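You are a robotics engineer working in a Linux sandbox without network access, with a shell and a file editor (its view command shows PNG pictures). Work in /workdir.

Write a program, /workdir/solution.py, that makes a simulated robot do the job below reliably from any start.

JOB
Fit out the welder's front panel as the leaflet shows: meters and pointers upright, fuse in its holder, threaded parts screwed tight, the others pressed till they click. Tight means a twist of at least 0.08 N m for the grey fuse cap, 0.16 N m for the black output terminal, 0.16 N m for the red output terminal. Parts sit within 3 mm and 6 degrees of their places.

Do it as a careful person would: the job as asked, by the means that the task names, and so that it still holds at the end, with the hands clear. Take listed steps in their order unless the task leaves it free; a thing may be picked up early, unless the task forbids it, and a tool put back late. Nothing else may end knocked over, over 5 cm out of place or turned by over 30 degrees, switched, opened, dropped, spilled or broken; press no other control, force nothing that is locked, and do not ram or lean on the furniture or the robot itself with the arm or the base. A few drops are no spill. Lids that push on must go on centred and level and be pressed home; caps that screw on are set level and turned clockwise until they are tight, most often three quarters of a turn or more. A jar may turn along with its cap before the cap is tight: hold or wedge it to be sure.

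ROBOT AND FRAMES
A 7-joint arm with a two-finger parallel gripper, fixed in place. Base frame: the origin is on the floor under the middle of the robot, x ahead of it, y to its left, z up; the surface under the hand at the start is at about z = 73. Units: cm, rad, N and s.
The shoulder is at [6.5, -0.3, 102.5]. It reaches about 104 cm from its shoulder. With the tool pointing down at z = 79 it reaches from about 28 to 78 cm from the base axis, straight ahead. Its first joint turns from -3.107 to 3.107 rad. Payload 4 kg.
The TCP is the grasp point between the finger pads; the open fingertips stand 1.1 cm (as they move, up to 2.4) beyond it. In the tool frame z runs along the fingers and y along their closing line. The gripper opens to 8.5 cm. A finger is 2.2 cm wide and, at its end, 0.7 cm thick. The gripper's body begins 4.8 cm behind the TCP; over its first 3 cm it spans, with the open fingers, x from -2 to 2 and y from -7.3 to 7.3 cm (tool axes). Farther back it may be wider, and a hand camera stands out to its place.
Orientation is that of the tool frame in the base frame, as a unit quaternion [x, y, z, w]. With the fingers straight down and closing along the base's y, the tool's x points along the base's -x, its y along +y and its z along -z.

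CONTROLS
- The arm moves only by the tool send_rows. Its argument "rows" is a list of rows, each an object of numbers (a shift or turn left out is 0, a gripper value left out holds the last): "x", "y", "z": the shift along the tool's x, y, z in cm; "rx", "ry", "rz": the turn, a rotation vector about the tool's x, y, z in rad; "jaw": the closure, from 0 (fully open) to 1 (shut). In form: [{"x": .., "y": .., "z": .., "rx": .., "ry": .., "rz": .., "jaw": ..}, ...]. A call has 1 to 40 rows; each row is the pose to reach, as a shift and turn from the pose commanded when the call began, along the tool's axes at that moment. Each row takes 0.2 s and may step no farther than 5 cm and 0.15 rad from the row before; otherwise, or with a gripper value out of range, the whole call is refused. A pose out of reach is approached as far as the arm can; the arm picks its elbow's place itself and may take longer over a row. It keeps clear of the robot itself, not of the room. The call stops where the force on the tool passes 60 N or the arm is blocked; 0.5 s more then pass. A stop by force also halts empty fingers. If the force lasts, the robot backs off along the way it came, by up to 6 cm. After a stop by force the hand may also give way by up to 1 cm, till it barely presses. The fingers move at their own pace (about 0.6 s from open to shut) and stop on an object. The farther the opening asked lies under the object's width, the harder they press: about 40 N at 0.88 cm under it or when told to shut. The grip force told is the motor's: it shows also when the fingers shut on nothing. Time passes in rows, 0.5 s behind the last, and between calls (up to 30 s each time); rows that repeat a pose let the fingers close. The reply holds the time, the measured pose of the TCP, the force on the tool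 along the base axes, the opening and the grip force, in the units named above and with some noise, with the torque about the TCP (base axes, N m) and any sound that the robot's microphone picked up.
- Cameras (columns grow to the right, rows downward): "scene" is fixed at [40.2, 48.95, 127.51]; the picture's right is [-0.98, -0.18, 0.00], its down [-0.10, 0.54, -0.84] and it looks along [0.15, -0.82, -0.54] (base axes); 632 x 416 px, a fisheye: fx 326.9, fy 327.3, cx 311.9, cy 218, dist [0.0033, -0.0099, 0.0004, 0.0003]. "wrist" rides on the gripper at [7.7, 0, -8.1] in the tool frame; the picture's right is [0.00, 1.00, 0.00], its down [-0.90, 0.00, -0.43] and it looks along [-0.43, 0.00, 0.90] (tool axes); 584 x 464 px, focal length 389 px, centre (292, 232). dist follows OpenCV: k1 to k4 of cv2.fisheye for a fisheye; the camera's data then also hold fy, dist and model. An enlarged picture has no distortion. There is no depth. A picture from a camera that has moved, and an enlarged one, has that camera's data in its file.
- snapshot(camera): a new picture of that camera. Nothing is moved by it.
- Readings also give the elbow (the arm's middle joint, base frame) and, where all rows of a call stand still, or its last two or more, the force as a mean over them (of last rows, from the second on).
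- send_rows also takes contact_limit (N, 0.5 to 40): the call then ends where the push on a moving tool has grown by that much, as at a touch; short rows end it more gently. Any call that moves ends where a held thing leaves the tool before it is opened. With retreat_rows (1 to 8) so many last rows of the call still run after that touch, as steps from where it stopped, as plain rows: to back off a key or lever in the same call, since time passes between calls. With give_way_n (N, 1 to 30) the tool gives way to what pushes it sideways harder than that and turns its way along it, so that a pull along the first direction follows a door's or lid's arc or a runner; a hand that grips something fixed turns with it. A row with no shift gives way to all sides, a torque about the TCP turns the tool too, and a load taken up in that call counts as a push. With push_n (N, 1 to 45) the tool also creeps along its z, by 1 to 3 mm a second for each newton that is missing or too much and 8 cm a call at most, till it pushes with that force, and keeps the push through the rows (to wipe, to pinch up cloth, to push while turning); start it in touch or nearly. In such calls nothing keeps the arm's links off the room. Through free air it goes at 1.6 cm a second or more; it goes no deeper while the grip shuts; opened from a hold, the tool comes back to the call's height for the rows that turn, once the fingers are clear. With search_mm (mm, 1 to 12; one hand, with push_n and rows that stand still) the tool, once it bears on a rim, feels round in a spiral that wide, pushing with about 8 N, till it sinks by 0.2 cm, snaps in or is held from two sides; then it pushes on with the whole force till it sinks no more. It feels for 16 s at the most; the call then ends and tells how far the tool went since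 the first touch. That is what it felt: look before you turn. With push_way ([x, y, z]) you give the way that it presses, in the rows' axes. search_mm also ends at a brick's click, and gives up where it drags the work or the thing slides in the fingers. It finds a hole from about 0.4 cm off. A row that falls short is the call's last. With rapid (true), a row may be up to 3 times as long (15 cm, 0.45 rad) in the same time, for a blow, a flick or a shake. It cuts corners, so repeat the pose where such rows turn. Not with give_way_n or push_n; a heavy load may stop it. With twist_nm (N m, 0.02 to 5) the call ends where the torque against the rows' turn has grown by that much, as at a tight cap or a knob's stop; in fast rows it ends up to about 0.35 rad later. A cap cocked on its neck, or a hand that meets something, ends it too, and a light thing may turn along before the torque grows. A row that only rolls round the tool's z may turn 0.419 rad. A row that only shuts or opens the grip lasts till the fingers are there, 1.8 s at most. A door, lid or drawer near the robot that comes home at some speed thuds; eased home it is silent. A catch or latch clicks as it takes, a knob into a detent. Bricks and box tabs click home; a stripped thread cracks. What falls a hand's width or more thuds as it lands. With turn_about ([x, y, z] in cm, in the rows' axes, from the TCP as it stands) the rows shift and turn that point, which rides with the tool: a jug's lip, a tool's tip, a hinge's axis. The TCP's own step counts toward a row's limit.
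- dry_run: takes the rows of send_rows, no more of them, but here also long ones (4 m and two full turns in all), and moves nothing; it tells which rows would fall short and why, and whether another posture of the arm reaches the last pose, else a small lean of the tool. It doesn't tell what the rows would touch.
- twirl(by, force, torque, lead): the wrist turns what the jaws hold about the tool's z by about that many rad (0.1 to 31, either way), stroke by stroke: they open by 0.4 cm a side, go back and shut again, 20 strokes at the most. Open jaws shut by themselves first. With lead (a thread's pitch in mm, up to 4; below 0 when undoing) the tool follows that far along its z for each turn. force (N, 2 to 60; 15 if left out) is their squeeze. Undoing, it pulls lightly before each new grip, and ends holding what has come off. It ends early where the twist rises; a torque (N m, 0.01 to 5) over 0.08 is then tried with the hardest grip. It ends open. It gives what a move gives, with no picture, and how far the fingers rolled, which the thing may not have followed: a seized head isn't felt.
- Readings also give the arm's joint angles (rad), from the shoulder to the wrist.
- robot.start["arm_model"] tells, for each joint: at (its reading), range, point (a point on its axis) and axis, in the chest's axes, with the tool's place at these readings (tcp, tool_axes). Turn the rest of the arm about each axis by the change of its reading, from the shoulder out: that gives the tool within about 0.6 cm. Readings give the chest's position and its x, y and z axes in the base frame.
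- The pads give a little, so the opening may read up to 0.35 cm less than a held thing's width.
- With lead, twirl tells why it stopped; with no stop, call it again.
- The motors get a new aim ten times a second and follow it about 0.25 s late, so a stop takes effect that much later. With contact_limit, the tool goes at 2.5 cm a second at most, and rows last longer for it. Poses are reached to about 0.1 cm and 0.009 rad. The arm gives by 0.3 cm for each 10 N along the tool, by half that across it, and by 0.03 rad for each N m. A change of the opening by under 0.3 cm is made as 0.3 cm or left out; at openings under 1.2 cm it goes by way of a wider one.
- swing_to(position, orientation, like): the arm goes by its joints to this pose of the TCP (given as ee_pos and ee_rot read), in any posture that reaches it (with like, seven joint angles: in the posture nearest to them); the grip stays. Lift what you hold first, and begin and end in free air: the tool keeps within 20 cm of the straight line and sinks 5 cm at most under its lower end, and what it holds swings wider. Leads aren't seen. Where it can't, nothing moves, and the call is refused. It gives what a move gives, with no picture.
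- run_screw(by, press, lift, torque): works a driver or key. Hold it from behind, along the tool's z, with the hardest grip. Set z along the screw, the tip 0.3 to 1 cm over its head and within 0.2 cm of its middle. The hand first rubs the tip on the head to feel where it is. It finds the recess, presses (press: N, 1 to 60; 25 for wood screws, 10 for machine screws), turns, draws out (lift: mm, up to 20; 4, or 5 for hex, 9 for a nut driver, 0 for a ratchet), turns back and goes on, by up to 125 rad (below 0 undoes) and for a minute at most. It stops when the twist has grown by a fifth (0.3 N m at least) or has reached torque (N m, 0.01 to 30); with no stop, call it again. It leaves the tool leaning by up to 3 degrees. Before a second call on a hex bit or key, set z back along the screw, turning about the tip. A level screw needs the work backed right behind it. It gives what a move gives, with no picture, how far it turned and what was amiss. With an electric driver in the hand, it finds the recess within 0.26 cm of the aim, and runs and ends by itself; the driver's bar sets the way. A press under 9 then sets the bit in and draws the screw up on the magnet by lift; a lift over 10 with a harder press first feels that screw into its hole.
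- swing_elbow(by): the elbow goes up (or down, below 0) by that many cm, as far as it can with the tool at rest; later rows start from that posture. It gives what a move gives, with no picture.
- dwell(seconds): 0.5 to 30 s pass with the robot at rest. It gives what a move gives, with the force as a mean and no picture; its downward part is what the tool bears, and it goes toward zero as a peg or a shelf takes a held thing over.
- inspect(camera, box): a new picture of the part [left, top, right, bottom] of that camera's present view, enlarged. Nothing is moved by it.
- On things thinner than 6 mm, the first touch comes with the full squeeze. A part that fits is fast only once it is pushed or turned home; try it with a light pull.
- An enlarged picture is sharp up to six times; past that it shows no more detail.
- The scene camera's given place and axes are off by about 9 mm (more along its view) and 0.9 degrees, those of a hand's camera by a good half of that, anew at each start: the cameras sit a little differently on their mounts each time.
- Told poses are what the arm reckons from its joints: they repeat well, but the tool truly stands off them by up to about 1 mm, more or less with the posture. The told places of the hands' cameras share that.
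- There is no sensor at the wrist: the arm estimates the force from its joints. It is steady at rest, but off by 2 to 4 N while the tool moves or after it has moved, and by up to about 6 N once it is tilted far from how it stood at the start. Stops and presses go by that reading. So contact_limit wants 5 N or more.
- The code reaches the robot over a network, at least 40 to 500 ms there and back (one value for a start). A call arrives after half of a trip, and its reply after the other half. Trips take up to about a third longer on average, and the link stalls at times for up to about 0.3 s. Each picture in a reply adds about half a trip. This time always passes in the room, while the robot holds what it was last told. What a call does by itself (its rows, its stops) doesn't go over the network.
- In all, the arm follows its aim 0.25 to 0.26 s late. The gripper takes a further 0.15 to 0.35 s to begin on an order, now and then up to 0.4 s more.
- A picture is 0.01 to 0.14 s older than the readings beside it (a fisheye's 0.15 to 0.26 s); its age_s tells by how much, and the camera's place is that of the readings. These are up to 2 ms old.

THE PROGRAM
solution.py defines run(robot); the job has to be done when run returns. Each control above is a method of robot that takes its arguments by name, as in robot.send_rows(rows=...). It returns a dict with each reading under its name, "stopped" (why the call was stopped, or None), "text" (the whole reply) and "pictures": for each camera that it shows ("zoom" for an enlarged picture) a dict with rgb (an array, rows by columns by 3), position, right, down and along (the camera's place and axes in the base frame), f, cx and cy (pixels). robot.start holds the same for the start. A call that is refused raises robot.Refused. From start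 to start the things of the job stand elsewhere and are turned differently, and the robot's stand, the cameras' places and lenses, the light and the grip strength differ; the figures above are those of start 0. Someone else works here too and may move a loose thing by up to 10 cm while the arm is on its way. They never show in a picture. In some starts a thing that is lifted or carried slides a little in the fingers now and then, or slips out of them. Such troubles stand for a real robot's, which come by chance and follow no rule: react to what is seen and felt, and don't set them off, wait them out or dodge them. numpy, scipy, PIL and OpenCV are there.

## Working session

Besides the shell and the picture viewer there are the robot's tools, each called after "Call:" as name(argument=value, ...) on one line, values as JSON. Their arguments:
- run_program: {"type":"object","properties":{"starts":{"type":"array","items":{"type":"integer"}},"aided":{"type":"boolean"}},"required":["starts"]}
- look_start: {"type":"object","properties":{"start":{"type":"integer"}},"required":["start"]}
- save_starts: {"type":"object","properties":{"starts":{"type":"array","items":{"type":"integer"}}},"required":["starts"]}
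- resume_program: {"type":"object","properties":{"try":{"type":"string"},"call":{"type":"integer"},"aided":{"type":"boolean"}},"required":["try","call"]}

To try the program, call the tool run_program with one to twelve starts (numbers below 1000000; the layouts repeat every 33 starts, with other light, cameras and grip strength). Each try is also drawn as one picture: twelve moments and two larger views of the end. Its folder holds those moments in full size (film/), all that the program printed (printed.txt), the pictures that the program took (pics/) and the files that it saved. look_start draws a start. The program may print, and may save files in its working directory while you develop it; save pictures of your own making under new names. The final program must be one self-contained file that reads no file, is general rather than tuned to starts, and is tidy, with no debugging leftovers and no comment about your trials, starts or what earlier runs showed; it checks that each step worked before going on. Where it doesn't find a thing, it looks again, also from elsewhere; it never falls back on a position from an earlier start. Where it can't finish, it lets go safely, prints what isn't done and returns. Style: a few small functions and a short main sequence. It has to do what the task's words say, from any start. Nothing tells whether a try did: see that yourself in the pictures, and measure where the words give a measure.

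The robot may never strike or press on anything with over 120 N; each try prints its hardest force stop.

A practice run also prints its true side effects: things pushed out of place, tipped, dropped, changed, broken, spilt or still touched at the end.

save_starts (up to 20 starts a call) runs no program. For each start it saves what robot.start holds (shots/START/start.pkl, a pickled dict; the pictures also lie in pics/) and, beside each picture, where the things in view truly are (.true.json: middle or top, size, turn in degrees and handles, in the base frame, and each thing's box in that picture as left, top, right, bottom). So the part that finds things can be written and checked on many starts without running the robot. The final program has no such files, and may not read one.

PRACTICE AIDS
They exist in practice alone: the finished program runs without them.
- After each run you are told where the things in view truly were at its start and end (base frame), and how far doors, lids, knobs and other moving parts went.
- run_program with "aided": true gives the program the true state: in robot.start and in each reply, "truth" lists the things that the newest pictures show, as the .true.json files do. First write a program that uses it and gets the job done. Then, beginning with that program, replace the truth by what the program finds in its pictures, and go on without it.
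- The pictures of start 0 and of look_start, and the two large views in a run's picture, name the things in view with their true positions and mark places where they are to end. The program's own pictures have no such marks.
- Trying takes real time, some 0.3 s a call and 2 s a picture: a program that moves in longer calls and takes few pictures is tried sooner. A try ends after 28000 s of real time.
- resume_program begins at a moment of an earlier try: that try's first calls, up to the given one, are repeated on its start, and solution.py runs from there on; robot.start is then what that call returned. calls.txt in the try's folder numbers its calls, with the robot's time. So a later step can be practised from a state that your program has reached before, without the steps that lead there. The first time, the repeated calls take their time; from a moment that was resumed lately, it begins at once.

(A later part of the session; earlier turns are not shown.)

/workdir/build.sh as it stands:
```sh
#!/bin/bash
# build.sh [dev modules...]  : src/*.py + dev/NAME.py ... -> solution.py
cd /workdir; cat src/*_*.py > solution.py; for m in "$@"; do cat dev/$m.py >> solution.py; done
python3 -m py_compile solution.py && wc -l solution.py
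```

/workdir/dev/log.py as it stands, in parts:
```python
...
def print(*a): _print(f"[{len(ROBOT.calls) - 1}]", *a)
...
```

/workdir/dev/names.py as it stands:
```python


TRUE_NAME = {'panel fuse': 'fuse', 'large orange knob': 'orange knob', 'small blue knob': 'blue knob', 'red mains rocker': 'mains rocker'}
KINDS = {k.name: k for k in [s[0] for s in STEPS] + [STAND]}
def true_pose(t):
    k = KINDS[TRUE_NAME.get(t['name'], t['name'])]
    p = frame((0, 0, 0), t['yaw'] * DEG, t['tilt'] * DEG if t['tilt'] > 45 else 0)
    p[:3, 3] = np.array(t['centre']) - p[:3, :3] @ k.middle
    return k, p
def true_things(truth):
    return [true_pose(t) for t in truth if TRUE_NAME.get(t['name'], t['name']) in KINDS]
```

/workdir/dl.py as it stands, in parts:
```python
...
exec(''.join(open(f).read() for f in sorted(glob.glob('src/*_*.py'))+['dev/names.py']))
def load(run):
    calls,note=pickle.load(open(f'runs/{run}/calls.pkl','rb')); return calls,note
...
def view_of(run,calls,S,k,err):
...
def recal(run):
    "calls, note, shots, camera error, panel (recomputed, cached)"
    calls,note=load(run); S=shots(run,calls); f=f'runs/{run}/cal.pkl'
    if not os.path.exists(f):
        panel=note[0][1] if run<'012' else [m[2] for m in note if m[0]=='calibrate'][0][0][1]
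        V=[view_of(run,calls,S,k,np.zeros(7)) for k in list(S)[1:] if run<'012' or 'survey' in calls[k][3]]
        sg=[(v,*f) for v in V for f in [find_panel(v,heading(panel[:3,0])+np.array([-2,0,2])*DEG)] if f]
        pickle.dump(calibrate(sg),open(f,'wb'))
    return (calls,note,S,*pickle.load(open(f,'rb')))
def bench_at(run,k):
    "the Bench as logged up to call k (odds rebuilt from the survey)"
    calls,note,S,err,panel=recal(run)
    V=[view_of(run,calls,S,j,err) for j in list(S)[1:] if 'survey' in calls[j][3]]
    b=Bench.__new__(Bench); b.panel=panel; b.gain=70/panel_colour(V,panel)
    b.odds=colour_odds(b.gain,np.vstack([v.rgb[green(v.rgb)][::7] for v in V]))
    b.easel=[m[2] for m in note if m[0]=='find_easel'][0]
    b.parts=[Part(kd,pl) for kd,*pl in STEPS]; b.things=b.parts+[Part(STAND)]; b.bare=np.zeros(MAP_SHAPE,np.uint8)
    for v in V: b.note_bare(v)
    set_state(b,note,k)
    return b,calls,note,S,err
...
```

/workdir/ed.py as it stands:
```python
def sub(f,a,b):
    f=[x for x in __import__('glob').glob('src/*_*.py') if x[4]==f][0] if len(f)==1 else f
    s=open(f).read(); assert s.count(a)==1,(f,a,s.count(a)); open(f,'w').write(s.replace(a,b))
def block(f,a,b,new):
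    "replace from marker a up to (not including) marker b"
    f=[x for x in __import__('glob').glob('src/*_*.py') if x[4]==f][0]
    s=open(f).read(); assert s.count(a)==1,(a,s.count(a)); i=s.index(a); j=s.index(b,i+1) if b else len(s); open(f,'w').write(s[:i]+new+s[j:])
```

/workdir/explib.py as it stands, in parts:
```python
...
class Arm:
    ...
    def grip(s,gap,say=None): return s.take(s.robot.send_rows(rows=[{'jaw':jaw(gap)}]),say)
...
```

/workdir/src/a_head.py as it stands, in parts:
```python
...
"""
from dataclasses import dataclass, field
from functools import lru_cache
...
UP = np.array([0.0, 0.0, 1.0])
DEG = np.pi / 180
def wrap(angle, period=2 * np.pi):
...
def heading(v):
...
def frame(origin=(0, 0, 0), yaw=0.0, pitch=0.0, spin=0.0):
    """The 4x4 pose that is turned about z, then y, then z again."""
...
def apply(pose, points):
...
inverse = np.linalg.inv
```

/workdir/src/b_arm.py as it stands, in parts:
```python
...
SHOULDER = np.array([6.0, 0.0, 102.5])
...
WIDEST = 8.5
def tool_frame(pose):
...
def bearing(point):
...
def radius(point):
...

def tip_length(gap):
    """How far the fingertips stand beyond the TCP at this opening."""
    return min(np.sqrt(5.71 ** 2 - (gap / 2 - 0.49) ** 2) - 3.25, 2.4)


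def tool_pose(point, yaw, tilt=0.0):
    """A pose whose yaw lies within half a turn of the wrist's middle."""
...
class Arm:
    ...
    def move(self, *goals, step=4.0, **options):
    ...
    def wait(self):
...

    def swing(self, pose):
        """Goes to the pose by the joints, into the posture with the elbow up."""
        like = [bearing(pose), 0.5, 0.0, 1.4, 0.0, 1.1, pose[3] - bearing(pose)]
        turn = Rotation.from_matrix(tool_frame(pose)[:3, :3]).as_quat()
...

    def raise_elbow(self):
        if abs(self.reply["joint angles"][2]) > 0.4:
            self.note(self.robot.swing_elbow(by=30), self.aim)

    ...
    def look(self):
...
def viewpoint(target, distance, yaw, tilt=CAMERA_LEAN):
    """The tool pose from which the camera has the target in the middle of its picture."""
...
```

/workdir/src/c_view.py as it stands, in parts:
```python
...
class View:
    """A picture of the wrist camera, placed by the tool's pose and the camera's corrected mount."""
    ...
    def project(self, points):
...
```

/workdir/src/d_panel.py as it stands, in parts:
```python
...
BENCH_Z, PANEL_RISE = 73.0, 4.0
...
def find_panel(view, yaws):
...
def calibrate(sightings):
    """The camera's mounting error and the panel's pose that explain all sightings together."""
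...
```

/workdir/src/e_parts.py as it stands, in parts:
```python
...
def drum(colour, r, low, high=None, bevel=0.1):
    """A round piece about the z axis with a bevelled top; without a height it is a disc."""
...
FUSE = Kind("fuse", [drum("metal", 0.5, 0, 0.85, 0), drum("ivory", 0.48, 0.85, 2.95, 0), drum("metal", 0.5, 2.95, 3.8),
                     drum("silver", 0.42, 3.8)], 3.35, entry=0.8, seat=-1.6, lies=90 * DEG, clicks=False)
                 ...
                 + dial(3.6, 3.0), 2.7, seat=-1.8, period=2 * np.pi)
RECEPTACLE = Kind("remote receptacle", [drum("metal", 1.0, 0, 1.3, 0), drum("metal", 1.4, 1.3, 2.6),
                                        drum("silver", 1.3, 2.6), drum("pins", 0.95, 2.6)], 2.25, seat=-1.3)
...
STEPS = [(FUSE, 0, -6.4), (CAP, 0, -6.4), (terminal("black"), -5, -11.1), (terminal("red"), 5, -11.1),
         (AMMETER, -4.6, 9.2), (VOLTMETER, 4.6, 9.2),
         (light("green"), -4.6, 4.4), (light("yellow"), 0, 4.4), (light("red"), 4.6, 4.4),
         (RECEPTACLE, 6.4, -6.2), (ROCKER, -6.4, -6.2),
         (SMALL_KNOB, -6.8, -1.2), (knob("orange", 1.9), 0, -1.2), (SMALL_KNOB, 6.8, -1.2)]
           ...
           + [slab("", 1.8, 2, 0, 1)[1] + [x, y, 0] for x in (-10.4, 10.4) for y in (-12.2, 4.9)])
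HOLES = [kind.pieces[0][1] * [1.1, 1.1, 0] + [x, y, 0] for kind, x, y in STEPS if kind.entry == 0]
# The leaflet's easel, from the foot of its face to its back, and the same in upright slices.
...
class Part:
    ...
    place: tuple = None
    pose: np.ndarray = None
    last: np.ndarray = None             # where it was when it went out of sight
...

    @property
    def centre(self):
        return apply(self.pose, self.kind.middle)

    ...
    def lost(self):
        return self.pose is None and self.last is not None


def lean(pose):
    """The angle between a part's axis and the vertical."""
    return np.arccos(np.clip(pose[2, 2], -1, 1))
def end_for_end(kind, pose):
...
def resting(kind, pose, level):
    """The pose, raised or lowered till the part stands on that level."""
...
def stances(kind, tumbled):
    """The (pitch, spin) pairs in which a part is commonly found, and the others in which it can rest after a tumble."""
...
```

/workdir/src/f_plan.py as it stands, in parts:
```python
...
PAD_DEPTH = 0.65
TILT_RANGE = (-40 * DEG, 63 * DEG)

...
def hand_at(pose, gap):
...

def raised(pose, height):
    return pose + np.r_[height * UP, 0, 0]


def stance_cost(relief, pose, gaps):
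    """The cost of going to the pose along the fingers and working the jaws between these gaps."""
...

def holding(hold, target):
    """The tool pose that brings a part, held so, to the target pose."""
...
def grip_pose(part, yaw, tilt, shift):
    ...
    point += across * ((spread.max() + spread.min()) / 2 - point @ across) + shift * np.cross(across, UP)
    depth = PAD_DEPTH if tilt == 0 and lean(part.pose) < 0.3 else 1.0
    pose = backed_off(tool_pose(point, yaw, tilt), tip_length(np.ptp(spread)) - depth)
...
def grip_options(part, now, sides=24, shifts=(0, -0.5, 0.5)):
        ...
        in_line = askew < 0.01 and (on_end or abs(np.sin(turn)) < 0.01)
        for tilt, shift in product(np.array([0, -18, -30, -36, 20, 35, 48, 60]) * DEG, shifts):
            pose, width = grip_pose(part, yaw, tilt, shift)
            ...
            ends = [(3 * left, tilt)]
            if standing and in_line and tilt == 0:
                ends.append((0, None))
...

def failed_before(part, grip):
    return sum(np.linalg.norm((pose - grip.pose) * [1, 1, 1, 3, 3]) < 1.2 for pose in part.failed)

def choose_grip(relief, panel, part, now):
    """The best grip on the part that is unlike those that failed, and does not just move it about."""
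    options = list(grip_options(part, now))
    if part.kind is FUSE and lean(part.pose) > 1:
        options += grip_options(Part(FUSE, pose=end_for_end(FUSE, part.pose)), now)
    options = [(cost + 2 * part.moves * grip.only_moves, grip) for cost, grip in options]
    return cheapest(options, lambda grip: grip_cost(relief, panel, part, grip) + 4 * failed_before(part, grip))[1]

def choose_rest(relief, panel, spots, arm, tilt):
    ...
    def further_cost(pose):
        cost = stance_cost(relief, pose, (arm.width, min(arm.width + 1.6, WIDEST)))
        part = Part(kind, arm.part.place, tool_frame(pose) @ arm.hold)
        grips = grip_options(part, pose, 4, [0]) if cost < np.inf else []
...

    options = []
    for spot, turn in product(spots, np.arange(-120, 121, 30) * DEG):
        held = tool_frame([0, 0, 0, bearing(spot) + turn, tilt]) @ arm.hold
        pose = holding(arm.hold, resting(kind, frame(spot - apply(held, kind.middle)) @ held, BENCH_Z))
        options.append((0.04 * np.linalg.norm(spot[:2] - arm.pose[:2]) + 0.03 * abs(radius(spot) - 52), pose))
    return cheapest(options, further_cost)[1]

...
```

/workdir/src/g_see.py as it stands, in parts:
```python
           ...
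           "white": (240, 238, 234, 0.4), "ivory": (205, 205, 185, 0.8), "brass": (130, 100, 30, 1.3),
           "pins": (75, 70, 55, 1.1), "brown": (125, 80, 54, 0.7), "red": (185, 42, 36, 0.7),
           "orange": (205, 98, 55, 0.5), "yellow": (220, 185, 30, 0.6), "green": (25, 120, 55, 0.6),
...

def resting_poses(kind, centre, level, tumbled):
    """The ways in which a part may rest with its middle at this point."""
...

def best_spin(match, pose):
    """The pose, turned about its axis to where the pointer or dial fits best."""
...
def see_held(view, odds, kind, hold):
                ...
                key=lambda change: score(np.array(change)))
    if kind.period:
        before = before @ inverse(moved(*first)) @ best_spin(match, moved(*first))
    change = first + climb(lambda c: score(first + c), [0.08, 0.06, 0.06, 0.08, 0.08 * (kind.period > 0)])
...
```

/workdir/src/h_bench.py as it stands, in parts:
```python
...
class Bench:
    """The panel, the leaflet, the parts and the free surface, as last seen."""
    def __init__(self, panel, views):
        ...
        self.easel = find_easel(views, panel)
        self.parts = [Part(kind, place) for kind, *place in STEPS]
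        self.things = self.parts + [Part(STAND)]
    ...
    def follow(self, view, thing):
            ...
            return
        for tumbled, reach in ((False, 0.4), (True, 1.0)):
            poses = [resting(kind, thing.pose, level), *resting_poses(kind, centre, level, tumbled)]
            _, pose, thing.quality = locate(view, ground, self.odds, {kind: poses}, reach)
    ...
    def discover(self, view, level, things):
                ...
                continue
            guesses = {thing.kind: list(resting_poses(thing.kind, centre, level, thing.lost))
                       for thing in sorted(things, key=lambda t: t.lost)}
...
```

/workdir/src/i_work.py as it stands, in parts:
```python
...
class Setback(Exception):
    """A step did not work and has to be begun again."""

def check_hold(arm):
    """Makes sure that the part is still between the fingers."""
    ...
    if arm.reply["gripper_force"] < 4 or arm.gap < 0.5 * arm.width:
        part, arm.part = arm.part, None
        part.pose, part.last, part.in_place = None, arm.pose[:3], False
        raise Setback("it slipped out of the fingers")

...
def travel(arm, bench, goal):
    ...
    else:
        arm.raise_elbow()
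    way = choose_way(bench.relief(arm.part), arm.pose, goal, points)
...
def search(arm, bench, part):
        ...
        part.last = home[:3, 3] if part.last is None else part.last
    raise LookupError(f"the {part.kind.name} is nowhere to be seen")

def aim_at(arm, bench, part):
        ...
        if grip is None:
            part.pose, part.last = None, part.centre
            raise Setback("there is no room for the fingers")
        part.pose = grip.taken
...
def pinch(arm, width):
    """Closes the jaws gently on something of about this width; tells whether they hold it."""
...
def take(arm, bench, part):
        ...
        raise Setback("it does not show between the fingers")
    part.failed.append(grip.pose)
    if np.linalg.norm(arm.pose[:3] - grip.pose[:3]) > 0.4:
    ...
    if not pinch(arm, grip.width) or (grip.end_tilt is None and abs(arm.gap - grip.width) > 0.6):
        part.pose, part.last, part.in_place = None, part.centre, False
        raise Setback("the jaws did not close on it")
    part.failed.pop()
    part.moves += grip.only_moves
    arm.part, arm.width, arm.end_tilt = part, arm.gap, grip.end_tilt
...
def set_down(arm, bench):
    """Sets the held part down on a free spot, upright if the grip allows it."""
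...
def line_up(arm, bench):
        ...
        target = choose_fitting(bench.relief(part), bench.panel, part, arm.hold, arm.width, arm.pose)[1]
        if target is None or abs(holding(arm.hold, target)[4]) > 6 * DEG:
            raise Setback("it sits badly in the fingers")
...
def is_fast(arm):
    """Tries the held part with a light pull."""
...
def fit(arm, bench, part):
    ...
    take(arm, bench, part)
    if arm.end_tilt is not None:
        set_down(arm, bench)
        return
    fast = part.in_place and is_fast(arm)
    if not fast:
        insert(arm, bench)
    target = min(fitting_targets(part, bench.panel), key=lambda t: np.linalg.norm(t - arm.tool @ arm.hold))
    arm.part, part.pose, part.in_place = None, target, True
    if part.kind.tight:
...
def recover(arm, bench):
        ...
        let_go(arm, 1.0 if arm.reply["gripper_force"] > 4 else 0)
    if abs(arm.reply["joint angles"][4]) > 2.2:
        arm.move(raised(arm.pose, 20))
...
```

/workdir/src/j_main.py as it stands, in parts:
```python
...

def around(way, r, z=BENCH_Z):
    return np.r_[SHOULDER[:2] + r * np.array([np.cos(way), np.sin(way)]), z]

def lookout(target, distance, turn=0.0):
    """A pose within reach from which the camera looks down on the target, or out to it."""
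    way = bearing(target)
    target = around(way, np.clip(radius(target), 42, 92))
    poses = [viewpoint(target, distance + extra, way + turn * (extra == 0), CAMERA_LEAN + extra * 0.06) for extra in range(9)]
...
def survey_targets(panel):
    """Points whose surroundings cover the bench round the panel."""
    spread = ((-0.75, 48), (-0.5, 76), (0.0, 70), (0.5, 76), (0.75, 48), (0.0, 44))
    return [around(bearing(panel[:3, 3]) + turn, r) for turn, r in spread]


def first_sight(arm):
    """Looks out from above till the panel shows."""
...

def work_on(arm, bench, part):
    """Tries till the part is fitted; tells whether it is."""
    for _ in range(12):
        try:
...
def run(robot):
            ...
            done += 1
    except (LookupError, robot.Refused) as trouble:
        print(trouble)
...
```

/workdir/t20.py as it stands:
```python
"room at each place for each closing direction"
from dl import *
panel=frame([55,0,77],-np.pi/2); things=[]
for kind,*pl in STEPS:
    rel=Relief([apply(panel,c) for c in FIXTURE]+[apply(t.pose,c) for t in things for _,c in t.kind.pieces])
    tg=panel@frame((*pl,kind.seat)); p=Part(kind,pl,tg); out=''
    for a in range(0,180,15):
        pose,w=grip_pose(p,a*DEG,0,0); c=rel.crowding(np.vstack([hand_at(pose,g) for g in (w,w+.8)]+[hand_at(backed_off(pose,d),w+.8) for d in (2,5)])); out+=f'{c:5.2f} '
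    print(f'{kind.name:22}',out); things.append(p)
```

View /workdir/view/a.jpg

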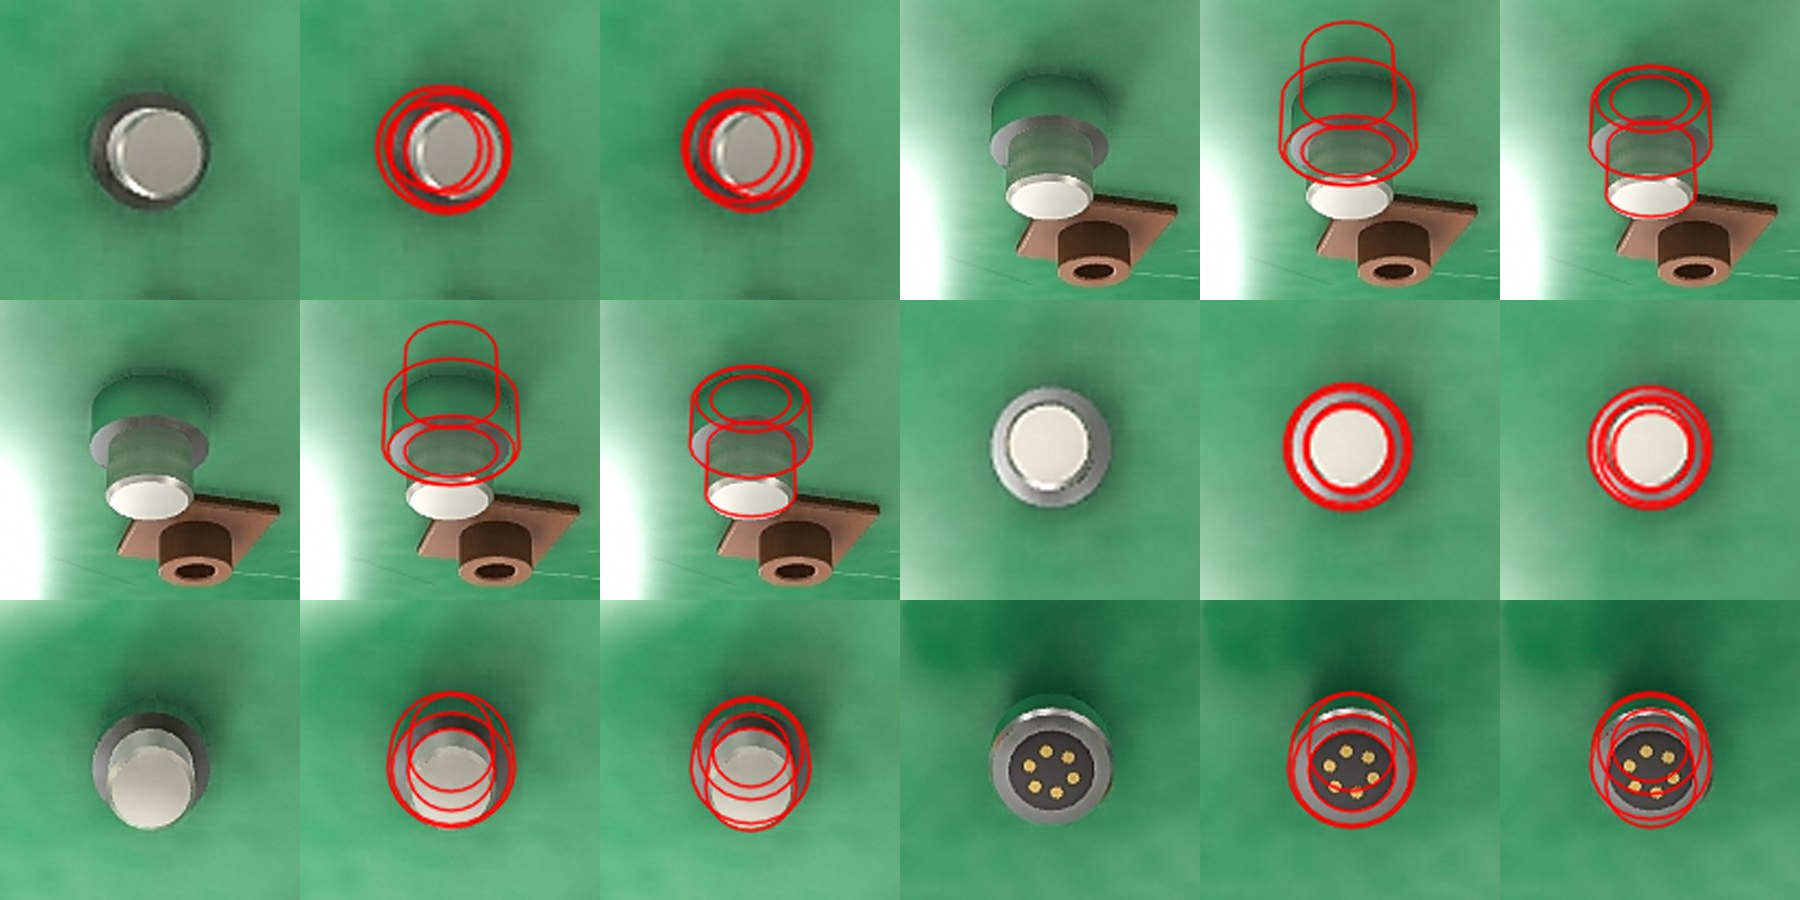

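```bash
cd /workdir; export OMP_NUM_THREADS=1
cat > e.py <<'E'
from ed import *
# arm
block('b','    def swing(self, pose):','    def raise_elbow','''    def straighten(self):
        """Takes the empty hand high over the bench and swings the arm into its natural posture."""
        way = bearing(self.pose)
        high = around(way, 48, 108)
        self.move(raised(self.pose, np.clip(102 - self.pose[2], 0, 15)))
        self.move(np.r_[high, self.pose[3], 0], gap=WIDEST)
        turn = Rotation.from_matrix(tool_frame(tool_pose(high, way))[:3, :3]).as_quat()
        self.note(self.robot.swing_to(position=high.tolist(), orientation=turn.tolist(),
                                      like=[float(way), 0.5, 0.0, 1.4, 0.0, 1.1, 0.0]))

''')
sub('b','''    def raise_elbow(self):
        if abs(''','''    def relax(self):
        """Undoes a wrist that has flipped over or an elbow that has sunk."""
        if self.reply["joint angles"][5] < 0 or abs(self.reply["joint angles"][4]) > 2.2:
            self.straighten()
        if abs(''')
sub('b','''def tip_length(gap):''','''def around(way, r, z):
    return np.r_[SHOULDER[:2] + r * np.array([np.cos(way), np.sin(way)]), z]


def raised(pose, height):
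    return pose + np.r_[height * UP, 0, 0]


def tip_length(gap):''')
block('f','def raised(pose','def stance_cost','')
block('j','def around(','def lookout','')
sub('j','np.clip(radius(target), 42, 92))','np.clip(radius(target), 42, 92), BENCH_Z)')
sub('j','+ turn, r) for','+ turn, r, BENCH_Z) for')
block('j','def first_sight','def work_on','''def glimpses(arm):
    """Looks out over the bench from above, and yields the panel's rough pose each time it shows."""
    arm.straighten()
    ways = [np.clip(bearing(arm.pose), -0.5, 0.5), 0.0, 0.7, -0.7, 1.4, -1.4]
    for r, way in product((54, 68, 42), ways):
        arm.move(np.r_[arm.pose[:2], 110, bearing(arm.pose), 0], lookout(around(way, r, BENCH_Z), 46))
        found = find_panel(arm.look(), way + np.arange(-170, -10, 2) * DEG)
        if found:
            yield found[0]


def look_round(arm, panel):
    """Pictures of the bench round the panel, and of the panel from several sides."""
    way, middle = bearing(panel[:3, 3]), apply(panel, [0, -1, 0])
    close = [viewpoint(middle, distance, way + turn * DEG, tilt * DEG)
             for turn, tilt, distance in ((-100, 0, 34), (0, 0, 30), (0, 25.5, 28), (100, 15, 32))]
    for pose in [lookout(target, 43) for target in survey_targets(panel)] + close:
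        arm.move(pose)
        arm.wait()
        yield arm.look()


def survey(arm):
    """Finds the panel, corrects the camera on it and takes stock of the bench."""
    for panel in glimpses(arm):
        views, yaws = list(look_round(arm, panel)), heading(panel[:3, 0]) + np.array([-2, 0, 2]) * DEG
        sightings = [(view, *found) for view in views for found in [find_panel(view, yaws)] if found]
        if len(sightings) >= 4:
            arm.camera_error, panel = calibrate(sightings)
            return Bench(panel, [View(view.picture, arm.camera_error) for view in views])
    raise Missing("the panel is nowhere to be seen")


''')
sub('j','range(12)','range(20)')
sub('j','(LookupError, robot.Refused)','(Missing, robot.Refused)')
sub('i','raise LookupError(','raise Missing(')
sub('i','''def check_hold(arm):''','''class Missing(Exception):
    """A thing was not found from anywhere."""


def check_hold(arm):''')
sub('i','arm.raise_elbow()','arm.relax()')
block('i','    if abs(arm.reply["joint angles"][4]) > 2.2:',None,'    arm.straighten()\n')
# parts
block('e','    pose: np.ndarray = None','    @property\n    def centre','''    tilt: float = 0.0                   # of the tool that fits it: outward where its place is far
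    pose: np.ndarray = None
    last: np.ndarray = None             # where it was when it went out of sight
    quality: float = 0.0                # how well it matched the picture that it was last seen in
    tried: list = field(default_factory=list)       # tool poses of the grips on it so far
    moves: int = 0                      # how often it was taken only to be put elsewhere
    dropped: bool = False
    misread: float = -1.0               # a lean that the jaws have just shown to be wrong
    doubted: bool = False               # not made out between the fingers at the last try
    in_place: bool = False              # in its hole or on its shaft, but perhaps not yet home
    fitted: bool = False

''')
sub('e','''        return self.pose is None and self.last is not None
''','''        return self.pose is None and self.last is not None

    def forget(self, last):
        self.pose, self.last, self.in_place = None, last, False
''')
sub('e','[drum("metal", 1.0, 0, 1.3, 0), drum("metal", 1.4, 1.3, 2.6),','[drum("silver", 0.9, 0), drum("metal", 1.0, 0, 1.3, 0), drum("metal", 1.4, 1.3, 2.6),')
sub('e','HOLES = [kind.pieces[0][1] * [1.1, 1.1, 0] + [x, y, 0] for kind, x, y in STEPS if kind.entry == 0]','HOLES = [kind.corners[kind.corners[:, 2] < 0.1] * [1.1, 1.1, 0] + [x, y, 0] for kind, x, y in STEPS if kind.entry == 0]')
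sub('g','"pins": (75, 70, 55, 1.1)','"pins": (70, 66, 58, 0.7)')
block('g','def resting_poses','def best_spin','''def resting_poses(thing, centre, level, tumbled):
    """The ways in which a thing may rest with its middle at this point."""
    kind = thing.kind
    for pitch, spin in stances(kind, tumbled):
        for yaw in np.arange(12 if kind.square or 0 < pitch < np.pi else 1) * 30 * DEG:
            pose = frame((0, 0, 0), yaw, pitch, spin)
            if abs(pitch - thing.misread) > 0.1:
                yield resting(kind, frame(centre - apply(pose, kind.middle)) @ pose, level)


''')
sub('h','((False, 0.4), (True, 1.0))','((thing.dropped, 0.4), (True, 1.0))')
sub('h','*resting_poses(kind, centre, level, tumbled)','*resting_poses(thing, centre, level, tumbled)')
sub('h','resting_poses(thing.kind, centre, level, thing.lost)','resting_poses(thing, centre, level, thing.lost or thing.dropped)')
sub('h','''[Part(kind, place) for kind, *place in STEPS]''','''[Part(kind, (x, y), 10 * DEG * (radius(apply(panel, [x, y, 0])) > 70.3)) for kind, x, y in STEPS]''')
sub('a','import dataclass, field','import dataclass, field, replace')
# plan
sub('f','''    depth = PAD_DEPTH if tilt == 0 and lean(part.pose) < 0.3 else 1.0''','''    depth = PAD_DEPTH - 1.1 * np.sin(tilt) if tilt == part.tilt and lean(part.pose) < 0.3 else 1.0''')
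sub('f','''product(np.array([0, -18, -30, -36, 20, 35, 48, 60]) * DEG, shifts)''','''product({part.tilt, *GRIP_TILTS}, shifts)''')
sub('f','''TILT_RANGE = (''','''GRIP_TILTS = np.array([0, -18, -30, -36, 20, 35, 48, 60]) * DEG
TILT_RANGE = (''')
sub('f','if standing and in_line and tilt == 0:','if standing and in_line and tilt == part.tilt:')
block('f','def failed_before','def choose_grip','''def tried_before(part, grip):
    return sum(np.linalg.norm((pose - grip.pose) * [1, 1, 1, 3, 3]) < 1.2 for pose in part.tried)


''')
sub('f','unlike those that failed','unlike those tried')
sub('f','Part(FUSE, pose=end_for_end(FUSE, part.pose))','replace(part, pose=end_for_end(FUSE, part.pose))')
sub('f','4 * failed_before','2 * tried_before')
sub('f','part = Part(kind, arm.part.place, tool_frame(pose) @ arm.hold)','part = replace(arm.part, pose=tool_frame(pose) @ arm.hold)')
sub('f','''    options = []
    for spot, turn''','''    options, lowest = [], BENCH_Z + 0.15 - hand_at([0, 0, 0, 0, tilt], arm.width)[:, 2].min()
    for spot, turn''')
sub('f','''BENCH_Z))
        options.append''','''BENCH_Z))
        pose[2] = max(pose[2], lowest)
        options.append''')
# work
sub('i','''        part, arm.part = arm.part, None
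        part.pose, part.last, part.in_place = None, arm.pose[:3], False
''','''        arm.part.forget(arm.pose[:3])
        arm.part.dropped, arm.part = True, None
''')
sub('i','''            part.pose, part.last = None, part.centre
''','''            part.forget(part.centre)
''')
block('i','    part.failed.append(grip.pose)','    part.moves +=','''    part.tried.append(grip.pose)
    if np.linalg.norm(arm.pose[:3] - grip.pose[:3]) > 0.4:
        raise Setback("the fingers met something")
    held = pinch(arm, grip.width)
    other_width = held and grip.end_tilt is None and abs(arm.gap - grip.width) > 0.6
    part.misread = lean(part.pose) if other_width and part.dropped else -1.0
    if other_width or not held:
        part.forget(part.centre)
        raise Setback("the jaws did not close on it")
''')
sub('i','abs(holding(arm.hold, target)[4]) > 6','abs(holding(arm.hold, target)[4] - part.tilt) > 6')
sub('i','''    if arm.end_tilt is not None:
        set_down(arm, bench)
        return
    fast = part.in_place and is_fast(arm)
''','''    fast = part.in_place and is_fast(arm)
    if arm.end_tilt is not None and not fast:
        set_down(arm, bench)
        return
''')
sub('i','''        part.pose, part.last, part.in_place = None, part.centre, False
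        raise Setback("it does not show in its place")''','''        part.forget(part.centre)
        raise Setback("it does not show in its place")''')
E
python3 e.py; sed -i "s/b.parts=\[Part(kd,pl) for kd,\*pl in STEPS\]/b.parts=[Part(kd,pl,10*DEG*(radius(apply(panel,[*pl,0]))>70.3)) for kd,*pl in STEPS]/; s/'survey' in calls\[k\]\[3\]/is_survey(calls[k][3])/; s/'survey' in calls\[j\]\[3\]/is_survey(calls[j][3])/" dl.py; sed -i "s/^def load(run):/def is_survey(t): return 'survey' in t and 'glimpses' not in t and 'first_sight' not in t\ndef load(run):/" dl.py; sed -i 's/Part(kind,pl,tg)/Part(kind,pl,0,tg)/' t20.py; ./build.sh log; python3 t30.py 018_start10 9 263 265 276 372 374 255
cat > t31.py <<'E'
"rocker spin as seen vs truth"
from dl import *
for run in sys.argv[1:]:
    calls,note=load(run); out=[]
    for m in note:
        if m[0]=='update' and m[2][10][1] is not None and not m[2][10][2]:
            k=m[1]; T=[t for t in calls[k][2].get('truth',[]) if t['name']=='red mains rocker']
            if T and 'rocker' in calls[k][3]: out.append(f"{k}:{wrap(heading(m[2][10][1][:3,0])-T[0]['yaw']*DEG)/DEG:.0f}")
        if m[0]=='see_held' and m[2][0]=='mains rocker': out.append(f"held{m[1]}:{heading((inverse(m[2][1])@m[2][2])[:3,0])/DEG:.0f}")
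    print(run,*out)
E
python3 t31.py $(cd runs; ls -d 016* 017* 018*)
```

```text
1443 solution.py
263 0 [33.16 34.16] q 0.58 score 26.3
263 180 [33.39 33.95] q 0.79 score 29.4
265 0 [34.32 35.7 ] q 0.26 score 12.2
265 180 [33.49 34.15] q 0.42 score 13.5
276 0 [34.34 35.67] q 0.28 score 12.9
276 180 [33.45 34.15] q 0.41 score 13.5
372 0 [32.93 36.09] q 0.67 score 27.6
372 180 [32.96 36.12] q 0.76 score 28.4
374 0 [33.16 36.48] q 0.56 score 27.2
374 180 [32.93 36.11] q 0.66 score 25.0
255 0 [29.47 38.83] q 0.73 score 35.7
255 180 [29.21 38.6 ] q 0.63 score 23.2
016_start22
016_start29 355:-0 369:-1 382:0 395:0 408:0 421:0 431:179 433:-1 446:0 454:-180 456:1 469:0 482:-0 495:1
017_start22 339:0 held346:0 354:-0
017_start29 372:-0 held379:1 387:-0
017_start3 406:0 held413:1 421:-0
017_start7 358:-1 372:0 held379:-0 387:-0
018_start0 276:0 held283:-1 291:-1
018_start10
018_start2 311:-1 held318:180 326:180
018_start4 297:-0 held304:-1 312:-1
018_start5
018_start6
018_start8 330:1 held337:-1 345:-1
018_start9
```

```bash
cd /workdir; export OMP_NUM_THREADS=1; python3 - <<'E'
from ed import *
sub('g','''    if kind.period:
        before = before @''','''    if kind.period and not kind.square:
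        before = before @''')
E
cat > q.py <<'E'
from dl import *
b,calls,note,S,err=bench_at('018_start10',374); v=view_of('018_start10',calls,S,374,err)
p=v.project(np.array([32.93,36.11,75.6])).astype(int); c=v.rgb[p[1],p[0]]; print(c,b.gain)
print({n:round(float(o[1][tuple(c>>3)]),1) for n,o in b.odds.items()})
v=view_of('018_start10',calls,S,255,err); p=v.project(np.array([29.47,38.83,75.6])).astype(int); c=v.rgb[p[1],p[0]]; print(c)
print({n:round(float(o[1][tuple(c>>3)]),1) for n,o in b.odds.items()})
E
python3 q.py
```

```text
[184 180 168] [0.93333333 0.93333333 0.88607595]
{'bench': 0.0, 'panel': 2.0, 'black': 1.5, 'grey': 2.0, 'silver': 2.0, 'metal': 2.0, 'white': 2.0, 'ivory': 2.0, 'brass': 2.0, 'pins': 2.0, 'brown': 2.0, 'red': 2.0, 'orange': 1.5, 'yellow': 0.0, 'green': 0.1, 'blue': -0.6}
[69 67 67]
{'bench': 0.0, 'panel': 2.0, 'black': 2.0, 'grey': 2.0, 'silver': 2.0, 'metal': 2.0, 'white': -0.7, 'ivory': 2.0, 'brass': 2.0, 'pins': 2.0, 'brown': 2.0, 'red': 0.9, 'orange': -0.7, 'yellow': -0.7, 'green': -0.1, 'blue': -0.7}
```

```bash
cd /workdir; ./build.sh log
```

```text
1443 solution.py
```

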